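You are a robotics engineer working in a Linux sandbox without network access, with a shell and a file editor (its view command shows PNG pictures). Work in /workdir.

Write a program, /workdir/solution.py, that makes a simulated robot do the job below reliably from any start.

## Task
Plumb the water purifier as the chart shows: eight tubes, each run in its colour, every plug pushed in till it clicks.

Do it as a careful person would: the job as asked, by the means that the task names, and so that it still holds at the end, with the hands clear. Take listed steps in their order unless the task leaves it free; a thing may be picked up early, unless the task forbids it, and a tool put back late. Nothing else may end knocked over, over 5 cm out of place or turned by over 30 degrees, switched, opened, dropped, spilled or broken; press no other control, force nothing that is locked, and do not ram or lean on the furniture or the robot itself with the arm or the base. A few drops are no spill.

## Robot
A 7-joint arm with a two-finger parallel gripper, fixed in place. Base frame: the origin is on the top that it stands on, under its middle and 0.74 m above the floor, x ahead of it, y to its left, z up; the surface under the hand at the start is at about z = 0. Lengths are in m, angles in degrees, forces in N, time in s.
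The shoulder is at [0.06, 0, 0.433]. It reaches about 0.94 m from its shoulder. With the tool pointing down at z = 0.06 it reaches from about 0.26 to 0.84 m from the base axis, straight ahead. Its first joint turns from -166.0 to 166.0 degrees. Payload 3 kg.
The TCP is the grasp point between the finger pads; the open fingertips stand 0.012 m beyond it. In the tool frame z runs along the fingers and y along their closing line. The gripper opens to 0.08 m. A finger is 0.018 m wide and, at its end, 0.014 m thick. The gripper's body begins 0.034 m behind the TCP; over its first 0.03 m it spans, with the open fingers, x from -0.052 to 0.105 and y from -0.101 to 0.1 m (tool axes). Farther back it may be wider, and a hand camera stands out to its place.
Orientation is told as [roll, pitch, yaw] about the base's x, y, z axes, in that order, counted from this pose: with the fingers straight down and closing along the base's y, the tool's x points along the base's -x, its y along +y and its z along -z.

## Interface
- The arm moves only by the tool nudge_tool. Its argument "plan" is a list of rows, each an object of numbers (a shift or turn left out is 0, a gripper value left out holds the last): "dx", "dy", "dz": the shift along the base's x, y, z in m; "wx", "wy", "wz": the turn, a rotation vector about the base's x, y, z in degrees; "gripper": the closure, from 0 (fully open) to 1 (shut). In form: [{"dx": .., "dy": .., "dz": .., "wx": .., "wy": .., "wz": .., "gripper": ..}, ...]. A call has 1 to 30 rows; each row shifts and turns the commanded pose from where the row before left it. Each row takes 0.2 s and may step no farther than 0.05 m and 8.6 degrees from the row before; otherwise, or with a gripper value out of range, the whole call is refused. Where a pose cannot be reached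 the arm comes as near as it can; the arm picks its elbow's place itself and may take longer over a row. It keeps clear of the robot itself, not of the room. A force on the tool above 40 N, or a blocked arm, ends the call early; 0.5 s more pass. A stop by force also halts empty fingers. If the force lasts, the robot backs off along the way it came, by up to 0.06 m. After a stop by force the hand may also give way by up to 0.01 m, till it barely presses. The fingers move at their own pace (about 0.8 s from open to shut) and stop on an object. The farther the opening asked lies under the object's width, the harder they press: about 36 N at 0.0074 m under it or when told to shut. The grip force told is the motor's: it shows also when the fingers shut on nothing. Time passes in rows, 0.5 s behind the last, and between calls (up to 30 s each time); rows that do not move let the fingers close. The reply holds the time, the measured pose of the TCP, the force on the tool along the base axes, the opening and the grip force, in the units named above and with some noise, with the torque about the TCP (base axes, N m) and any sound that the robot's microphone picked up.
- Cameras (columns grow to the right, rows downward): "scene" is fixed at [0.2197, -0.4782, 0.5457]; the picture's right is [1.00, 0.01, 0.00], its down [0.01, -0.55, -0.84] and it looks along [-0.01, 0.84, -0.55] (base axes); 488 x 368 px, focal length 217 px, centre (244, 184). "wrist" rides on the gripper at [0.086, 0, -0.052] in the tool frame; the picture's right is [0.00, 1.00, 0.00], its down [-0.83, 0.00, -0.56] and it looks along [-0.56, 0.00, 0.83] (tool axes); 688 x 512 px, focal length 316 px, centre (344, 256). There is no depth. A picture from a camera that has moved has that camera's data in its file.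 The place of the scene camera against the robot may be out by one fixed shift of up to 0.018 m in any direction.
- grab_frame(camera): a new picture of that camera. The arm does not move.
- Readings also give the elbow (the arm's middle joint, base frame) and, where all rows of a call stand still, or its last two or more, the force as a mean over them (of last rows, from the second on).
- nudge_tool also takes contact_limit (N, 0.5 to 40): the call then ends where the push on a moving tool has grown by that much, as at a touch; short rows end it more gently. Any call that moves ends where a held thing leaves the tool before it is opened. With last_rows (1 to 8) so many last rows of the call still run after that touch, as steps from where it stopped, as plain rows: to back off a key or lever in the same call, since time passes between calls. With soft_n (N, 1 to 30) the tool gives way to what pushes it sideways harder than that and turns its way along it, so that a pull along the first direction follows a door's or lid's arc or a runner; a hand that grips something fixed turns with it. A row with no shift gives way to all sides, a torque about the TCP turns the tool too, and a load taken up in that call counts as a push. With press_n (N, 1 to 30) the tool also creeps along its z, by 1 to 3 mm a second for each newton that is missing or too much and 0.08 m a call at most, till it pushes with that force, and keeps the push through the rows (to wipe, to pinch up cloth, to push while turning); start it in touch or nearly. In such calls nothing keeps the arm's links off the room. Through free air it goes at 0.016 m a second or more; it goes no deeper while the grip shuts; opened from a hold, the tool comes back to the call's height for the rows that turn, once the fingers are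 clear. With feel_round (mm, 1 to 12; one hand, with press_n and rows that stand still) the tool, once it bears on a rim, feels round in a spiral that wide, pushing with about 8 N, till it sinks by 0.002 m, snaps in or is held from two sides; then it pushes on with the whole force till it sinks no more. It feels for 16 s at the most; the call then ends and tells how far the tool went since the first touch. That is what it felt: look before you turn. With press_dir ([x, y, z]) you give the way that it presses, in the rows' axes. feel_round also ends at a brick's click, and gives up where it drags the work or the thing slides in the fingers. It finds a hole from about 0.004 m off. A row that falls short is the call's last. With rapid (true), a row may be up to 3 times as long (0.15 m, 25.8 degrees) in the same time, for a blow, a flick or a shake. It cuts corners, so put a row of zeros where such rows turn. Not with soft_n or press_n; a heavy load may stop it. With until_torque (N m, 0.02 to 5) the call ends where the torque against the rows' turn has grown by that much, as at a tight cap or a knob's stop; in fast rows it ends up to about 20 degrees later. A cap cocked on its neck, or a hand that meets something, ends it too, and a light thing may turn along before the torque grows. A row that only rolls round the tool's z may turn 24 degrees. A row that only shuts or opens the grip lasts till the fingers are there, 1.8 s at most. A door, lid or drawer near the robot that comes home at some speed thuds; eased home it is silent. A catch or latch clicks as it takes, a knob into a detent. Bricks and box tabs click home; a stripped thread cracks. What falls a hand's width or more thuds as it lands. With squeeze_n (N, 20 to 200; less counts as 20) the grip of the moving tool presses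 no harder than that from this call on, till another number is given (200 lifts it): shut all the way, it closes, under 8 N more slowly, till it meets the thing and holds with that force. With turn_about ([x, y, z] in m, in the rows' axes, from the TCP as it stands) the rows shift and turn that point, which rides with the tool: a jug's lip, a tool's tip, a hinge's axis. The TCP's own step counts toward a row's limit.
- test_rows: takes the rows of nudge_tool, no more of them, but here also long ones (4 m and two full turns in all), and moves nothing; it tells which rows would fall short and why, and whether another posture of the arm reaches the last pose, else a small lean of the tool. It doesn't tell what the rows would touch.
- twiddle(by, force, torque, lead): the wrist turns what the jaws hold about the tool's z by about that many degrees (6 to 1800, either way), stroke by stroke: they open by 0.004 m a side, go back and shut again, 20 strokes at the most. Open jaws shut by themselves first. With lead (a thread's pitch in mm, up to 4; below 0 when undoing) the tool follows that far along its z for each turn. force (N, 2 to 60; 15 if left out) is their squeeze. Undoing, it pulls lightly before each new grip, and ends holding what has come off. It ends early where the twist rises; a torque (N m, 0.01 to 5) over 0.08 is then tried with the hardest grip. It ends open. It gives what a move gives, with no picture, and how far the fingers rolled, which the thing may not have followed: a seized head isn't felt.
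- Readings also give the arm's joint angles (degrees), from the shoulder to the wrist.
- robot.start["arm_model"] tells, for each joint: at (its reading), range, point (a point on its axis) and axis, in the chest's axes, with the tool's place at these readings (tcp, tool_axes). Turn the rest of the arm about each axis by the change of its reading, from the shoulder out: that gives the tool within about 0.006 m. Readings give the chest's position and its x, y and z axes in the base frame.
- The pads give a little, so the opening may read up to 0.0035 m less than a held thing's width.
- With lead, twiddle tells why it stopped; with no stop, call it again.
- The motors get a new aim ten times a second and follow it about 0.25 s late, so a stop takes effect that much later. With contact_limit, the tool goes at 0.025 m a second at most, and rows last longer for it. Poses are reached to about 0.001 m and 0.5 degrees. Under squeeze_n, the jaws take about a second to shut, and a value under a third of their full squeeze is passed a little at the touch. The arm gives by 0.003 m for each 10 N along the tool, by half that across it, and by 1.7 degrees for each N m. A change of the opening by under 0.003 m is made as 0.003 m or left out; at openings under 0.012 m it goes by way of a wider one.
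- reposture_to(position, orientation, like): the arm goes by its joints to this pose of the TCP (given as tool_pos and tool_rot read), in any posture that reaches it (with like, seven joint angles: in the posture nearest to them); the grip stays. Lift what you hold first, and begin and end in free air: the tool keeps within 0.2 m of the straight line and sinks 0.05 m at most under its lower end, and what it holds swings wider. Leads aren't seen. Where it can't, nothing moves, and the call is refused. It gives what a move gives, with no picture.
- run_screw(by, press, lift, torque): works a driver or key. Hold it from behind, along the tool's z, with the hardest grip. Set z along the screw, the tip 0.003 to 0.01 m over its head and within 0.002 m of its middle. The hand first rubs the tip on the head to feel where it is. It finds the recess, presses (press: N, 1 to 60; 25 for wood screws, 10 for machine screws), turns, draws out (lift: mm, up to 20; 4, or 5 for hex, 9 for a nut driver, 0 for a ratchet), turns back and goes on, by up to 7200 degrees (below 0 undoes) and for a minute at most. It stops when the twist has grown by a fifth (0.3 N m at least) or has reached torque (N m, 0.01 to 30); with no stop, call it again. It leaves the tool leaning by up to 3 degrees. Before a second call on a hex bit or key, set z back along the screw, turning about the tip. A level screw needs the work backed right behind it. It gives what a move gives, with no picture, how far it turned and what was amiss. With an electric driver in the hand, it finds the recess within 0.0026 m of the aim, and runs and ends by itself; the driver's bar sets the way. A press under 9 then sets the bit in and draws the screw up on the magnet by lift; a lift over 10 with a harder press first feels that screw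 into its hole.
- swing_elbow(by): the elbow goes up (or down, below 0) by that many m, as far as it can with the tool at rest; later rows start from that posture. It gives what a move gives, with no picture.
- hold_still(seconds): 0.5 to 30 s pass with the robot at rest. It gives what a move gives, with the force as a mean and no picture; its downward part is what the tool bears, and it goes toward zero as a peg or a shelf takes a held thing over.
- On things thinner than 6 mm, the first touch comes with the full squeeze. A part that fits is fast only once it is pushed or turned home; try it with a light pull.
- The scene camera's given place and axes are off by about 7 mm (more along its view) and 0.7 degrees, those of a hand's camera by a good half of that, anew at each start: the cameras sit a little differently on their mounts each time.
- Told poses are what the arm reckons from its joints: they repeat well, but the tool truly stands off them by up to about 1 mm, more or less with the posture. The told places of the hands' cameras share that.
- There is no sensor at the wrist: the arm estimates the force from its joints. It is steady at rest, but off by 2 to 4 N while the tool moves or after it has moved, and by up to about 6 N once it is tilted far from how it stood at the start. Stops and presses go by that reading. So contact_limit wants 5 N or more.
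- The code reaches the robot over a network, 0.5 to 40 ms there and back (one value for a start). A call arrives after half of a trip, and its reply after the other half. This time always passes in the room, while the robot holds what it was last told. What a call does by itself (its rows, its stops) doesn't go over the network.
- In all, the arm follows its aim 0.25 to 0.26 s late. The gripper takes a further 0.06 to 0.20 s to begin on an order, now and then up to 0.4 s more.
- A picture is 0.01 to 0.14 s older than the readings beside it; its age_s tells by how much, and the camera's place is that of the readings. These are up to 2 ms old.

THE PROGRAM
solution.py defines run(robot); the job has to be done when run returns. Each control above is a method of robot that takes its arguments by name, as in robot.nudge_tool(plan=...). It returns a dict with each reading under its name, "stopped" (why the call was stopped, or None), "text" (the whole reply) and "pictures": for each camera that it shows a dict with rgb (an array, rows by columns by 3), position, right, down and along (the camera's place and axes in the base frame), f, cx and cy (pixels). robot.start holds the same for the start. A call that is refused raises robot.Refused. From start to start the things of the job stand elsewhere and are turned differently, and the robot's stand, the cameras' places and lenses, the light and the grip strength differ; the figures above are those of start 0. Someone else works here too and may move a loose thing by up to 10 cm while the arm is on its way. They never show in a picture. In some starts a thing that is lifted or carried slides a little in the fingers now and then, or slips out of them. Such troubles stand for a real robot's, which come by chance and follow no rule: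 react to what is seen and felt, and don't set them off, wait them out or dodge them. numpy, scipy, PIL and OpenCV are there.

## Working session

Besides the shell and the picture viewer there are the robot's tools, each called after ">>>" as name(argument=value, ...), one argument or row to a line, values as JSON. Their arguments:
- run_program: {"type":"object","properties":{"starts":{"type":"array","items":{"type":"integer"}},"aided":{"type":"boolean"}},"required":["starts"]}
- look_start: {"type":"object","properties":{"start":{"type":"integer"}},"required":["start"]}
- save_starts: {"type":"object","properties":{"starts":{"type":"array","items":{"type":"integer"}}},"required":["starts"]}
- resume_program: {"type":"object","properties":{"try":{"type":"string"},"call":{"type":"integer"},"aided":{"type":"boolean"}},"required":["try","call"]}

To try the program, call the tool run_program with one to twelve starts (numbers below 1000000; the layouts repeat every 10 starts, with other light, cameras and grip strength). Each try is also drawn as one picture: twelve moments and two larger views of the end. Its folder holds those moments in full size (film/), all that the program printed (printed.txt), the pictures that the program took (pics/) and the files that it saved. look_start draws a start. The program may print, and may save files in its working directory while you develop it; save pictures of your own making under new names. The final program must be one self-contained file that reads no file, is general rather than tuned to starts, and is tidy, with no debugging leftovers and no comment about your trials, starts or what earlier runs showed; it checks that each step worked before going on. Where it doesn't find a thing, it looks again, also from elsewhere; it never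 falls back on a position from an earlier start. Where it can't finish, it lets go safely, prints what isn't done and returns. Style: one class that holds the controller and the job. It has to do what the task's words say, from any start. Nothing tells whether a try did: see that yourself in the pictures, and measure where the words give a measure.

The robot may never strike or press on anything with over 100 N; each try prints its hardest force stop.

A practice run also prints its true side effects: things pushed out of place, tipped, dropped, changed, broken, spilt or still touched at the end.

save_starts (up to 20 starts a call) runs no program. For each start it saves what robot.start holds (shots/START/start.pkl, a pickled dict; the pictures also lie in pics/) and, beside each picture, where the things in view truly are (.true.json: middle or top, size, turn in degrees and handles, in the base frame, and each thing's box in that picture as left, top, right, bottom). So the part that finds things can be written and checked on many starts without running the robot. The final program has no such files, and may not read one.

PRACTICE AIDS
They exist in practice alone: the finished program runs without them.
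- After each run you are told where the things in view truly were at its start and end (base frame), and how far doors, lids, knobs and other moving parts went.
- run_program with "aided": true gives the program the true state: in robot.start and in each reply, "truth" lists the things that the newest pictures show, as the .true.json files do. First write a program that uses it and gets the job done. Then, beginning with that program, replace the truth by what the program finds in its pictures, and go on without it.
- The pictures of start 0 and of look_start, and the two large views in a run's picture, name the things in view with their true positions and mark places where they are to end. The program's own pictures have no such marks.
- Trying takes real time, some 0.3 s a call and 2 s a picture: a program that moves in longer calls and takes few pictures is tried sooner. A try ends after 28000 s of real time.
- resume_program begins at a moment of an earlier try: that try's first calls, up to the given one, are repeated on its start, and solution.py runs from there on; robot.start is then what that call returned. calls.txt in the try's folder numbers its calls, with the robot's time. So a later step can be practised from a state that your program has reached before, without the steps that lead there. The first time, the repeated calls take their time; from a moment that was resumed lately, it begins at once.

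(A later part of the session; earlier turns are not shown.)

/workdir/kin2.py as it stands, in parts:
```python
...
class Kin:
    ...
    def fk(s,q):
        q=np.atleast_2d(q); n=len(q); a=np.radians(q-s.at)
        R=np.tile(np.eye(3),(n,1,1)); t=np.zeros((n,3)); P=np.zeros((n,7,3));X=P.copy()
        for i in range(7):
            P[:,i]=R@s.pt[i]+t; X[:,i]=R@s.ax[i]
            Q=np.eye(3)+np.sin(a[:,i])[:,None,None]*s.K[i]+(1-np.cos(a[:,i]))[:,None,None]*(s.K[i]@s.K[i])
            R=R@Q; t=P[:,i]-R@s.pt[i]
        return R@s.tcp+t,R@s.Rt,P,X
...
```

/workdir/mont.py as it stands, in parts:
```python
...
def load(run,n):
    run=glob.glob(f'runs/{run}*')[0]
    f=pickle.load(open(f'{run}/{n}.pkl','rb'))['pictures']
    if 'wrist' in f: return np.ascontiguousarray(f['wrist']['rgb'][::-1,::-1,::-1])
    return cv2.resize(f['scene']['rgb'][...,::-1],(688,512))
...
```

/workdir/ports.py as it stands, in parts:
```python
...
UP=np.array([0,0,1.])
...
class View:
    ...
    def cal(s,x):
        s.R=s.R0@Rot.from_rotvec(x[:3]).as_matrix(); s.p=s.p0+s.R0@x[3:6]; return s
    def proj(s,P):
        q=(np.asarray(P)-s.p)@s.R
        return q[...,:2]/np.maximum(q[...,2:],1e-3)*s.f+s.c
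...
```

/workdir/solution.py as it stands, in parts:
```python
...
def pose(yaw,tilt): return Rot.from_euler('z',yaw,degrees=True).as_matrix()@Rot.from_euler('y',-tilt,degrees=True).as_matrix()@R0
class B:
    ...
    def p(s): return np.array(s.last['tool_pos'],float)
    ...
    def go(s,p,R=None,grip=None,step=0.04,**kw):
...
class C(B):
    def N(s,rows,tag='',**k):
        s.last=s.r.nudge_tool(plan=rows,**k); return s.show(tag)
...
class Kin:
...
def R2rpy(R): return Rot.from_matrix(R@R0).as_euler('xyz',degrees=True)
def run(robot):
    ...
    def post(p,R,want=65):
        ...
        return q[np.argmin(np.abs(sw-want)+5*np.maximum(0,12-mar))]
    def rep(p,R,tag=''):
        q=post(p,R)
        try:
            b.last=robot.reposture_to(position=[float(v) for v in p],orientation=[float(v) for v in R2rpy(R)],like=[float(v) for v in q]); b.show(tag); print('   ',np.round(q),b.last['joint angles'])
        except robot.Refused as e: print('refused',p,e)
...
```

```bash
cd /workdir; cut -c1-130 $(ls -d runs/* | tail -1)/printed.txt
```

```text
 1.3 [346.8 311.1 338.1] [0.0, 0.0, 0.0] [0.0, 0.0, 0.0] 0.0135 []
refused [0.33, 0.3, 0.25] it found no way there; nothing moved
refused [0.33, 0.25, 0.15] it found no way there; nothing moved
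port 5 tilt 18 5.2 [349.7 229.8  59.9] [-0.3, -18.1, 0.2] [-0.5, 0.0, 1.1] 0.0135 []
    [129.  71. -52. 146. 122.  37. -25.] [126.7, 68.6, -50.5, 145.9, 121.9, 33.8, -27.1]
   TOUCH 8.3 [373.8 229.2  48. ] [0.3, -17.8, 0.0] [-0.7, 0.4, 0.7] 0.0135 ["stopped in row 9: the force on the tool changed by as
port 5 tilt 22 9.9 [349.8 229.6  60.4] [-0.1, -22.0, -0.1] [0.3, 0.4, 1.6] 0.0135 []
    [131.  73. -50. 146. 127.  34. -25.] [129.3, 71.0, -49.6, 145.8, 126.7, 31.6, -27.1]
   TOUCH 13.4 [378.8 229.5  47.7] [-0.1, -22.1, 0.0] [-1.4, 0.3, 1.3] 0.0135 ["stopped in row 11: the force on the tool changed by
port 5 tilt 25 15.1 [350.2 229.   60.1] [0.2, -24.9, -0.1] [-0.6, 1.5, 1.5] 0.0135 []
    [131.  73. -49. 145. 130.  30. -27.] [130.4, 72.1, -48.6, 145.3, 130.6, 29.3, -28.5]
   TOUCH 19.0 [382.2 230.2  48.2] [-0.3, -25.2, 0.2] [-0.7, 0.7, 1.6] 0.0135 ["stopped in row 13: the force on the tool changed by
refused [0.35, 0.22949999999999998, 0.06] it found no way there; nothing moved
   TOUCH 24.1 [384.9 229.1  48. ] [-0.1, -28.0, -0.4] [-1.4, 0.1, 0.6] 0.0135 ["stopped in row 14: the force on the tool changed b
port 7 tilt 22 26.4 [349.8 133.1  59.7] [0.1, -22.1, -0.1] [-1.0, 0.7, 1.3] 0.0135 []
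    [124.  71. -48. 154. 141.  38. -46.] [122.9, 70.1, -47.6, 154.0, 141.3, 37.3, -47.8]
   TOUCH 30.8 [387.  133.5  48.3] [0.0, -22.0, -0.1] [0.4, 1.2, 0.9] 0.0135 ["stopped in row 14: the force on the tool changed by 
port 7 tilt 25 32.5 [350.  133.4  60. ] [0.1, -24.9, 0.1] [0.7, 1.1, 1.2] 0.0135 []
    [122.  69. -46. 153. 146.  34. -52.] [121.7, 68.7, -46.4, 153.3, 146.6, 33.8, -53.0]
   TOUCH 36.8 [386.8 133.3  48.1] [0.1, -24.8, 0.1] [-0.5, 2.3, 1.0] 0.0135 ["stopped in row 14: the force on the tool changed by 
port 9 tilt 22 38.8 [349.9  36.7  60. ] [0.2, -22.0, 0.0] [-0.5, 0.7, 1.2] 0.0135 []
    [108.  69. -47. 160. 150.  46. -70.] [107.4, 68.3, -47.0, 159.9, 150.2, 45.7, -71.4]
   TOUCH 42.1 [376.8  38.8  47.7] [0.1, -22.1, 0.0] [-0.9, 1.0, 1.1] 0.0135 ["stopped in row 10: the force on the tool changed by 
port 9 tilt 25 43.8 [350.1  38.   59.7] [-0.1, -25.1, 0.0] [-0.1, 0.8, 1.1] 0.0135 []
    [110.  70. -46. 160. 155.  45. -71.] [109.5, 69.8, -45.6, 159.9, 155.5, 44.8, -72.1]
   TOUCH 47.5 [380.3  37.6  48. ] [-0.1, -25.1, 0.1] [-0.1, 0.5, 1.5] 0.0135 ["stopped in row 12: the force on the tool changed by
port 10 tilt 18 49.5 [349.6 -10.8  60. ] [0.1, -18.0, -0.2] [-0.4, 0.7, 0.8] 0.0135 []
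    [ 96.  67. -49. 161. 144.  51. -80.] [94.5, 66.3, -49.1, 160.5, 143.9, 49.7, -80.8]
   TOUCH 52.4 [372.7 -10.6  48. ] [0.0, -18.1, 0.2] [-1.1, 0.0, 1.0] 0.0135 ["stopped in row 8: the force on the tool changed by a
port 10 tilt 22 54.1 [349.3 -10.8  60.1] [0.0, -22.1, 0.2] [0.9, 1.0, 1.7] 0.0135 []
    [ 98.  69. -48. 162. 151.  51. -81.] [97.4, 68.4, -47.6, 161.5, 151.4, 50.8, -82.4]
   TOUCH 57.4 [376.6 -10.4  47.9] [0.0, -22.1, -0.3] [-0.6, 0.0, 0.3] 0.0135 ["stopped in row 10: the force on the tool changed by
port 10 tilt 25 59.2 [349.9 -10.8  60.2] [0.2, -25.0, 0.1] [0.1, 1.5, 0.9] 0.0135 []
    [ 99.  70. -46. 162. 157.  51. -83.] [98.0, 68.7, -46.5, 161.9, 156.5, 50.7, -84.6]
   TOUCH 62.9 [380.  -10.   47.6] [-0.4, -25.0, -0.1] [0.4, 0.7, 1.4] 0.0135 ["stopped in row 12: the force on the tool changed by
port 10 tilt 28 64.6 [350.2 -10.4  60.2] [-0.3, -27.8, 0.3] [-0.6, 0.8, 1.5] 0.0135 []
    [ 99.  69. -45. 162. 162.  51. -86.] [98.9, 69.1, -45.2, 162.0, 161.4, 50.1, -86.5]
   TOUCH 68.7 [384.5 -10.8  48. ] [0.2, -28.5, 0.0] [-1.1, 0.6, 0.8] 0.0135 ["stopped in row 14: the force on the tool changed by 
port 11 tilt 22 70.7 [349.9 -58.8  59.8] [0.1, -22.0, -0.1] [0.1, 0.6, 1.1] 0.0135 []
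    [ 85.  68. -49. 162. 150.  55. -93.] [84.1, 67.3, -49.3, 161.4, 149.4, 54.8, -94.4]
   TOUCH 75.0 [386.9 -58.4  48. ] [0.0, -22.1, 0.0] [-1.4, 1.2, 1.1] 0.0135 ["stopped in row 14: the force on the tool changed by 
port 11 tilt 25 76.7 [349.7 -58.5  60.1] [0.1, -24.8, 0.1] [-0.4, 0.5, 1.7] 0.0135 []
    [  81.   64.  -48.  162.  154.   53. -101.] [80.2, 63.4, -48.4, 161.6, 153.5, 53.3, -101.8]
   TOUCH 81.3 [386.5 -58.7  47.5] [0.1, -25.3, -0.4] [-1.4, 1.5, 0.2] 0.0136 ["stopped in row 14: the force on the tool changed by
port 12 tilt 22 83.1 [ 349.6 -106.4   59.9] [0.3, -22.1, 0.1] [0.3, 1.2, 1.8] 0.0135 []
    [  72.   67.  -52.  160.  146.   59. -104.] [72.0, 67.9, -51.6, 160.4, 145.7, 59.8, -103.7]
   TOUCH 87.4 [ 386.9 -107.2   48.3] [-0.3, -22.1, -0.2] [-0.6, 0.9, 0.2] 0.0135 ["stopped in row 14: the force on the tool change
port 12 tilt 25 89.1 [ 350.  -106.9   60.5] [-0.2, -25.1, 0.2] [-0.1, 0.6, 0.9] 0.0135 []
    [  73.   69.  -51.  161.  151.   61. -105.] [71.7, 67.7, -50.7, 161.1, 150.3, 60.4, -106.5]
   TOUCH 93.5 [ 386.5 -106.1   47. ] [-0.1, -25.1, 0.1] [-1.1, 1.3, 1.4] 0.0135 ["stopped in row 14: the force on the tool changed
port 15 tilt 22 96.0 [ 349.7 -250.5   59.8] [0.2, -22.0, 0.0] [-0.4, 2.1, 1.1] 0.0135 []
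    [  39.   71.  -58.  150.  130.   67. -121.] [37.9, 68.9, -57.8, 149.3, 129.7, 65.8, -121.8]
   TOUCH 100.5 [ 386.9 -250.1   48. ] [-0.4, -22.0, 0.1] [-0.6, 1.8, -0.4] 0.0136 ["stopped in row 14: the force on the tool chang
port 15 tilt 25 102.2 [ 350.  -250.6   59.9] [-0.2, -24.8, 0.0] [-0.4, 0.8, 0.5] 0.0135 []
    [  40.   73.  -58.  151.  135.   71. -121.] [39.0, 71.2, -57.9, 150.3, 133.9, 69.3, -122.5]
   TOUCH 106.2 [ 386.4 -250.3   48.2] [0.2, -25.2, -0.1] [-3.9, 3.0, 1.7] 0.0138 []
```

```bash
cd /workdir; python3 - <<'EOF'
s=open('solution.py').read()
i=s.index("    def rep(")
open('lib1.py','w').write(s[:i])
s=s[:i]+'''
    def rep(p,R,tag='',want=65):
        q=post(p,R,want)
        try:
            b.last=robot.reposture_to(position=[float(v) for v in p],orientation=[float(v) for v in R2rpy(R)],like=[float(v) for v in q]); print(tag,want,np.round(q),b.last['joint angles'],b.last['t'])
        except robot.Refused as e: print('refused',tag,want,p,np.round(q),e)
    b.N([{'gripper':0.83}])
    for want in (20,40,55,65,75): rep([0.33,0.3,0.25],pose(0,0),'a',want)
    for want in (75,65,55,40): rep([0.33,0.25,0.15],pose(0,22),'b',want)
    for want in (75,65,55,45): rep([0.35,0.23,0.06],pose(0,28),'c',want)
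    for i in (1,2,4,5,6,7,8,9,10):
        y=0.4695-0.048*i
        rep([0.35,y,0.06],pose(0,18),f'port {i}',55)
        out=[]
        for tilt,roll in ((18,0),(18,6),(18,12),(14,12),(22,6)):
            R=Rot.from_euler('x',roll,degrees=True).as_matrix()@pose(0,tilt)
            b.go([0.36,y-0.008*np.sin(np.radians(roll)),0.048],R)
            b.last=robot.nudge_tool(plan=[{'dx':0.002}]*14,contact_limit=5)
            out.append((tilt,roll,round(b.p[0]*1000,1)))
            b.go([0.36,y,0.048],R)
        print(i,out)
'''
open('solution.py','w').write(s)
EOF
```

```text
(no output)
```

>>> run_program(
  starts=[9],
)

```text
start 9: the program ran to its end; ended at 207 s after 158 calls; force stops 0; side effects: none; picture: runs/013_start9/film.png
truly, at the start (base frame, m): red tube middle [0.227, 0.272, 0.004]; stem plug middle [0.349, 0.267, 0.008], turned -104.0 degrees; stem plug middle [0.338, 0.22, 0.008], turned -104.0 degrees; yellow tube middle [0.235, 0.516, 0.004]; stem plug middle [0.357, 0.526, 0.008], turned -97.0 degrees; stem plug middle [0.352, 0.478, 0.008], turned -97.0 degrees; yellow tube middle [0.218, 0.162, 0.004]; stem plug middle [0.339, 0.18, 0.008], turned -93.0 degrees; stem plug middle [0.337, 0.132, 0.008], turned -93.0 degrees; yellow tube middle [0.233, -0.023, 0.004]; stem plug middle [0.355, -0.019, 0.008], turned -100.0 degrees; stem plug middle [0.347, -0.066, 0.008], turned -100.0 degrees; black tube middle [0.23, 0.072, 0.004]; stem plug middle [0.352, 0.09, 0.008], turned -93.0 degrees; stem plug middle [0.349, 0.042, 0.008], turned -93.0 degrees; blue tube middle [0.229, 0.398, 0.004]
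truly, at the end (base frame, m): red tube middle [0.227, 0.272, 0.004]; yellow tube middle [0.218, 0.162, 0.004]; yellow tube middle [0.233, -0.023, 0.004]; stem plug middle [0.355, -0.019, 0.008], turned -100.0 degrees; stem plug middle [0.347, -0.066, 0.008], turned -100.0 degrees; black tube middle [0.23, 0.072, 0.004]; stem plug middle [0.352, 0.09, 0.008], turned -93.0 degrees; stem plug middle [0.349, 0.042, 0.008], turned -93.0 degrees; blue tube middle [0.229, 0.398, 0.004]; blue tube middle [0.132, -0.183, 0.004]; stem plug middle [0.254, -0.182, 0.008], turned -101.0 degrees; stem plug middle [0.245, -0.229, 0.008], turned -100.0 degrees; blue tube middle [0.218, -0.147, 0.004]; stem plug middle [0.317, -0.121, 0.008], turned -59.0 degrees; stem plug middle [0.341, -0.162, 0.008], turned -59.0 degrees; leaflet middle [0.736, 0.11, 0.133], turned 90.0 degrees
efused c 65 [0.35, 0.23, 0.06] [135.  76. -48. 145. 133.  29. -25.] it found no way there; nothing moved
c 55 [123.  66. -45. 142. 138.  20. -41.] [123.5, 66.1, -45.1, 142.3, 137.8, 19.3, -40.7] 10.0
c 45 [116.  61. -43. 140. 145.  14. -54.] [117.2, 61.3, -43.0, 140.4, 143.4, 14.8, -51.9] 11.1
port 1 55 [126.  72. -53. 124.  91.  32.   9.] [123.2, 68.3, -50.2, 124.2, 88.6, 27.7, 9.1] 13.4
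1 [(18, 0, np.float64(374.5)), (18, 6, np.float64(378.1)), (18, 12, np.float64(385.8)), (14, 12, np.float64(380.7)), (22, 6, np.float64(383.5))]
port 2 55 [126.  69. -51. 130.  98.  29.   0.] [122.8, 65.4, -48.7, 130.2, 96.5, 25.4, -1.3] 37.0
2 [(18, 0, np.float64(381.4)), (18, 6, np.float64(386.0)), (18, 12, np.float64(381.3)), (14, 12, np.float64(377.7)), (22, 6, np.float64(386.9))]
port 4 55 [128.  69. -51. 141. 115.  32. -18.] [125.2, 66.3, -49.8, 140.7, 114.6, 29.6, -20.1] 62.2
4 [(18, 0, np.float64(374.5)), (18, 6, np.float64(374.4)), (18, 12, np.float64(374.3)), (14, 12, np.float64(370.9)), (22, 6, np.float64(378.9))]
port 5 55 [121.  63. -48. 145. 123.  29. -32.] [120.9, 63.0, -47.7, 144.7, 122.9, 27.8, -32.6] 82.8
5 [(18, 0, np.float64(374.0)), (18, 6, np.float64(373.3)), (18, 12, np.float64(371.9)), (14, 12, np.float64(368.3)), (22, 6, np.float64(376.5))]
port 6 55 [121.  65. -49. 150. 130.  33. -41.] [119.3, 63.3, -48.2, 149.3, 129.6, 31.7, -42.1] 102.2
6 [(18, 0, np.float64(374.6)), (18, 6, np.float64(378.7)), (18, 12, np.float64(385.2)), (14, 12, np.float64(379.5)), (22, 6, np.float64(382.6))]
port 7 55 [117.  65. -48. 153. 136.  36. -51.] [115.8, 63.8, -48.1, 153.3, 136.5, 35.7, -52.6] 125.5
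7 [(18, 0, np.float64(381.2)), (18, 6, np.float64(381.4)), (18, 12, np.float64(377.2)), (14, 12, np.float64(370.7)), (22, 6, np.float64(386.8))]
port 8 55 [109.  63. -48. 156. 141.  38. -64.] [107.8, 61.9, -47.7, 156.1, 140.8, 38.0, -64.9] 148.7
8 [(18, 0, np.float64(372.8)), (18, 6, np.float64(372.6)), (18, 12, np.float64(372.1)), (14, 12, np.float64(369.1)), (22, 6, np.float64(376.1))]
port 9 55 [ 99.  61. -48. 158. 143.  41. -76.] [98.5, 60.7, -47.8, 158.3, 143.5, 41.3, -77.1] 168.3
9 [(18, 0, np.float64(372.7)), (18, 6, np.float64(372.0)), (18, 12, np.float64(372.6)), (14, 12, np.float64(368.6)), (22, 6, np.float64(376.9))]
port 10 55 [ 89.  61. -49. 159. 144.  45. -88.] [88.1, 60.0, -48.5, 159.4, 143.6, 44.6, -88.1] 188.1
10 [(18, 0, np.float64(372.9)), (18, 6, np.float64(372.6)), (18, 12, np.float64(372.2)), (14, 12, np.float64(369.1)), (22, 6, np.float64(376.6))]
```

```bash
cd /workdir; sed 's/np.float64//g' $(ls -d runs/* | tail -1)/printed.txt | cut -c1-170 | head -16
```

```text
 1.3 [346.8 311.1 338.1] [0.0, 0.0, 0.0] [0.0, 0.0, 0.0] 0.0135 []
a 20 [150.  23. -96. 153.  41.  37.  19.] [150.0, 24.2, -95.6, 152.9, 41.9, 37.5, 18.4] 5.1
refused a 40 [0.33, 0.3, 0.25] [147.  38. -92. 151.  57.  47.   8.] it found no way there; nothing moved
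refused a 55 [0.33, 0.3, 0.25] [146.  58. -92. 149.  71.  64.   0.] it found no way there; nothing moved
refused a 65 [0.33, 0.3, 0.25] [145.  66. -92. 149.  75.  71.  -1.] it found no way there; nothing moved
refused a 75 [0.33, 0.3, 0.25] [145.  64. -92. 149.  74.  69.  -1.] it found no way there; nothing moved
refused b 75 [0.33, 0.25, 0.15] [151.  74. -66. 157. 109.  44.  -8.] it found no way there; nothing moved
refused b 65 [0.33, 0.25, 0.15] [145.  64. -64. 156. 108.  34. -12.] it found no way there; nothing moved
refused b 55 [0.33, 0.25, 0.15] [144.  63. -64. 156. 107.  33. -13.] it found no way there; nothing moved
b 40 [128.  42. -54. 153. 107.  12. -24.] [126.4, 40.9, -52.9, 152.3, 108.1, 10.1, -25.9] 8.3
refused c 75 [0.35, 0.23, 0.06] [144.  86. -49. 147. 131.  38. -14.] it found no way there; nothing moved
refused c 65 [0.35, 0.23, 0.06] [135.  76. -48. 145. 133.  29. -25.] it found no way there; nothing moved
c 55 [123.  66. -45. 142. 138.  20. -41.] [123.5, 66.1, -45.1, 142.3, 137.8, 19.3, -40.7] 10.0
c 45 [116.  61. -43. 140. 145.  14. -54.] [117.2, 61.3, -43.0, 140.4, 143.4, 14.8, -51.9] 11.1
port 1 55 [126.  72. -53. 124.  91.  32.   9.] [123.2, 68.3, -50.2, 124.2, 88.6, 27.7, 9.1] 13.4
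1 [(18, 0, (374.5)), (18, 6, (378.1)), (18, 12, (385.8)), (14, 12, (380.7)), (22, 6, (383.5))]
```

```bash
cd /workdir; python3 - <<'EOF'
from kin2 import *
np.set_printoptions(precision=3,suppress=True,linewidth=200)
k=Kin(pickle.load(open('shots/9/start.pkl','rb')))
for t,q in [('ok',[150.0, 24.2, -95.6, 152.9, 41.9, 37.5, 18.4]),('ref',[147,38,-92,151,57,47,8]),('ref',[146,58,-92,149,71,64,0]),('ref',[144,63,-64,156,107,33,-13]),('ok',[128,42,-54,153,107,12,-24]),('ref',[135,76,-48,145,133,29,-25]),('ok',[131,73,-49,145,130,30,-27]),('ok',[130.4, 72.1, -48.6, 145.3, 130.6, 29.3, -28.5]),('ok',[126,72,-53,124,91,32,9])]:
    P=k.fk(q)[2][0]; print(t,P[2],P[3],P[4])
from ports import *
x=np.r_[np.radians([-0.1932,-0.1559,-0.1175]),np.array([-3.6996,-0.5994,-3.3616])/1000]
ims=[]
for n,c,yaw in (('m9',[0.349,0.267],-14),('m10',[0.350,0.379],2),('k8',[0.349,0.267],-14),('k1',[0.349,0.267],-14)):
    v=View(pickle.load(open(f'runs/009_start9/{n}.pkl','rb'))['pictures']['wrist']).cal(x)
    u=np.array([np.cos(np.radians(yaw)),np.sin(np.radians(yaw)),0]); w=np.cross(UP,u); c=np.r_[c,0.0075]
    c0=v.proj(c); S=12
    M=np.array([[S,0,-S*(c0[0]-30)],[0,S,-S*(c0[1]-60)]])
    im=cv2.warpAffine(v.rgb[...,::-1].copy(),M,(60*S-240,110*S),flags=cv2.INTER_CUBIC)
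    for s,r in [(22,3.2),(6,3.2),(6,7.5),(-10,7.5),(-15,7.5),(-19,7.5),(-22,6),(-25,6)]:
        a=np.linspace(0,np.pi,30)
        P=c+s/1000*u+r/1000*(np.cos(a)[:,None]*w+np.sin(a)[:,None]*UP)
        uv=v.proj(P)@M[:,:2].T+M[:,2]
        cv2.polylines(im,[uv.astype(np.int32)],False,(255,0,255),1)
    ims.append(im)
cv2.imwrite('v/a.png',np.hstack(ims))
EOF
```

```text
ok [-0.052  0.065  0.721] [-0.005  0.132  0.725] [0.246 0.273 0.457]
ref [-0.103  0.106  0.682] [-0.056  0.174  0.684] [0.243 0.287 0.456]
ref [-0.162  0.15   0.6  ] [-0.115  0.217  0.603] [0.241 0.301 0.459]
ref [-0.168  0.166  0.576] [-0.137  0.235  0.544] [0.176 0.265 0.31 ]
ok [-0.07   0.167  0.668] [-0.04   0.236  0.635] [0.177 0.284 0.311]
ref [-0.157  0.217  0.509] [-0.123  0.27   0.456] [0.179 0.271 0.204]
ok [-0.138  0.228  0.525] [-0.102  0.281  0.474] [0.194 0.272 0.215]
ok [-0.135  0.229  0.53 ] [-0.099  0.282  0.478] [0.193 0.271 0.215]
ok [-0.117  0.243  0.531] [-0.072  0.294  0.483] [0.205 0.408 0.23 ]
```

View /workdir/v/a.png

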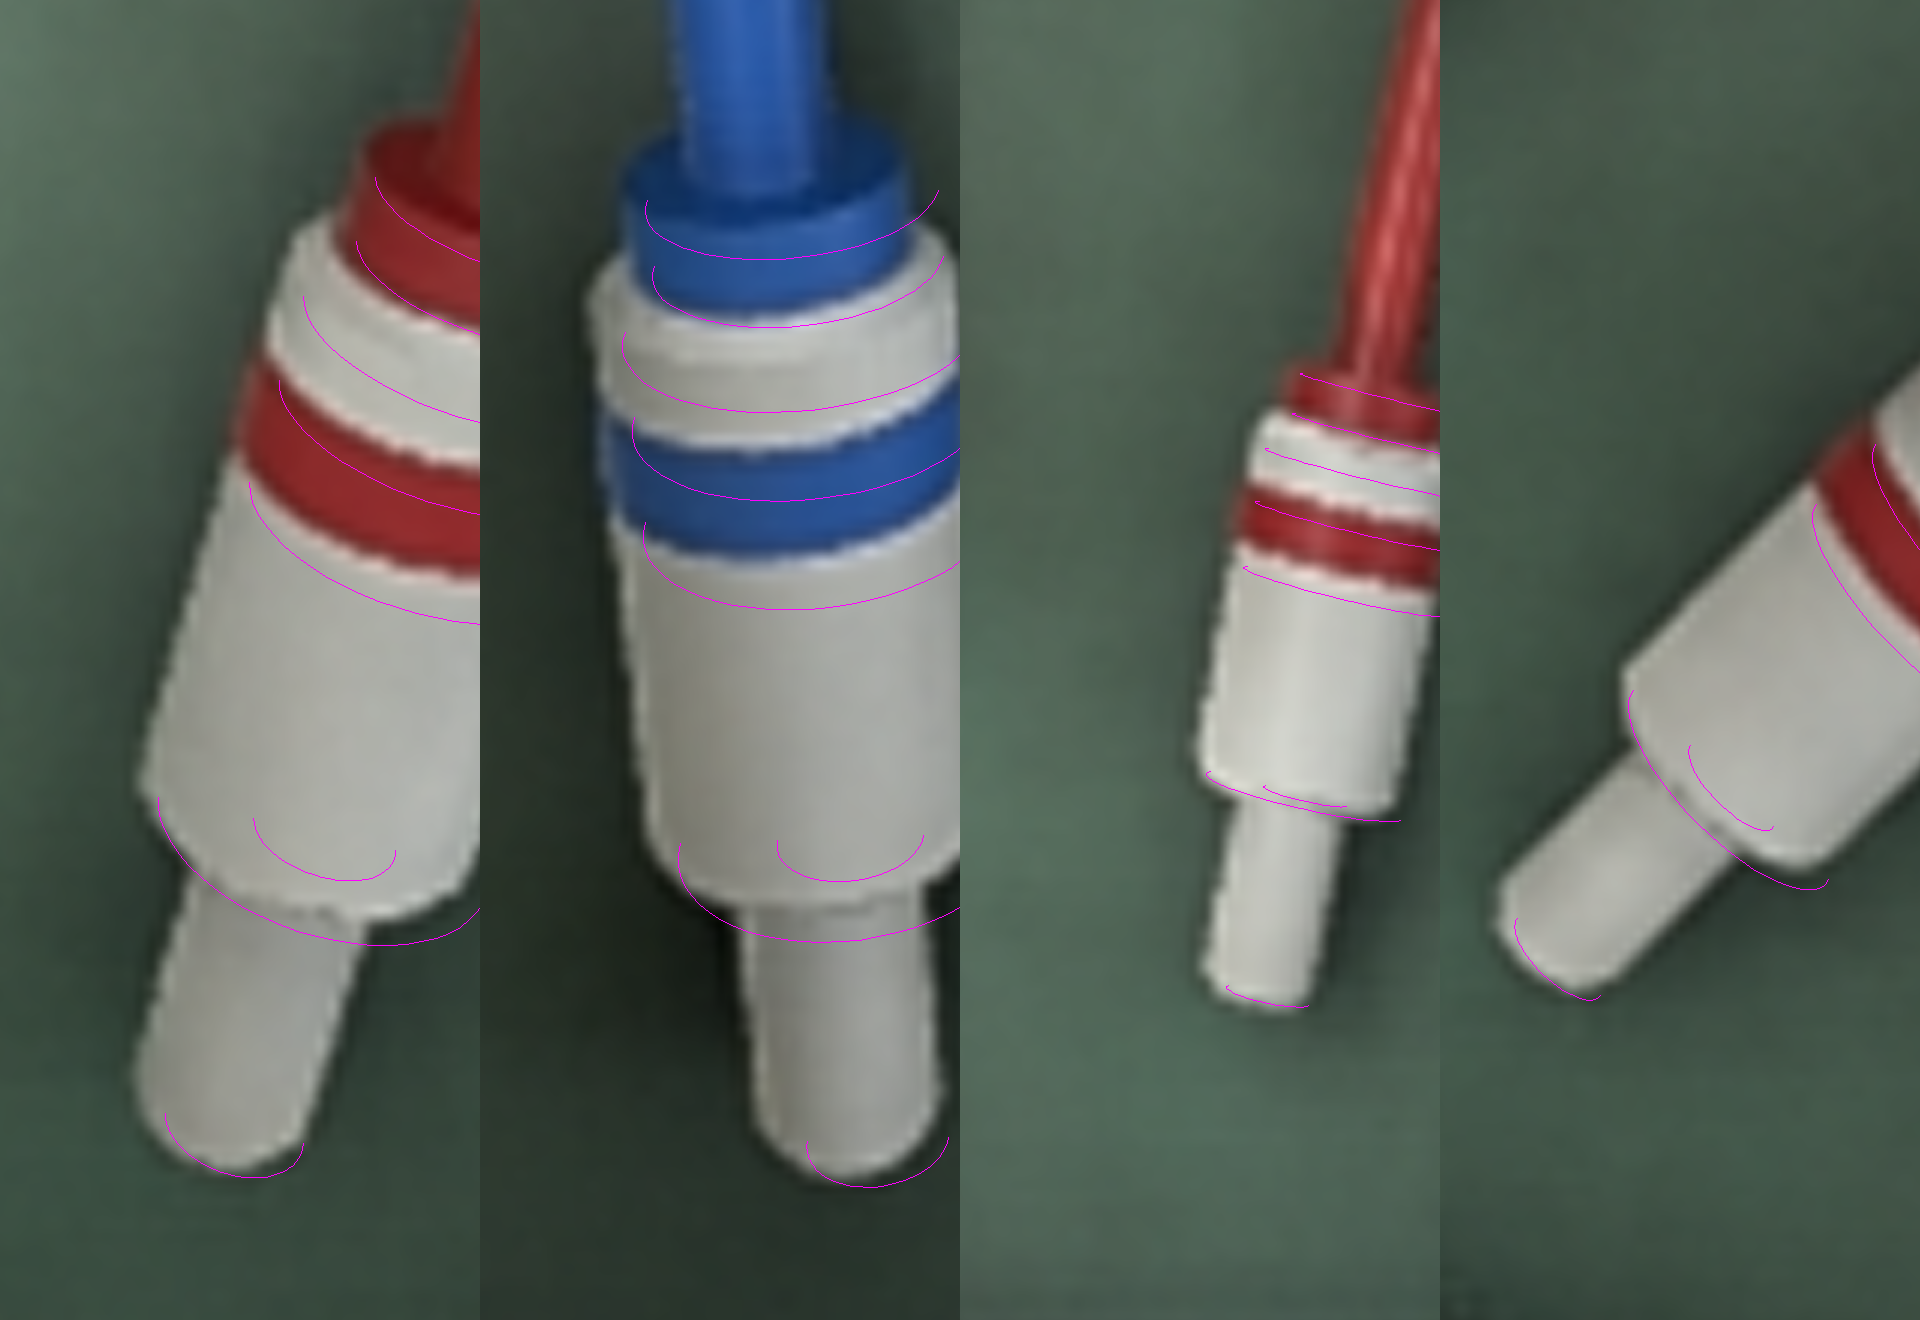

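```bash
cd /workdir; python3 - <<'EOF'
from ports import *
ims=[]
for i in (0,1,5,9,3,7):
    s=pickle.load(open(f'shots/{i}/start.pkl','rb'))
    v=View(s['pictures']['scene'])
    im=cv2.resize(v.rgb[...,::-1].copy(),None,fx=1.4,fy=1.4)
    def L(P,c=(255,0,255)): cv2.polylines(im,[((v.proj(np.array(P))+0.5)*1.4).astype(np.int32)],False,c,1)
    x0,x1,y=-0.21,0.16,0.16
    L([[x0,-y,0.1],[x1,-y,0.1],[x1,y,0.1],[x0,y,0.1],[x0,-y,0.1]])
    L([[-0.17,0.12,z] for z in np.linspace(0.1,0.6,5)],(0,255,255))
    ims.append(im)
cv2.imwrite('v/a.png',np.vstack([np.hstack(ims[:3]),np.hstack(ims[3:])]))
EOF
```

```text
(no output)
```

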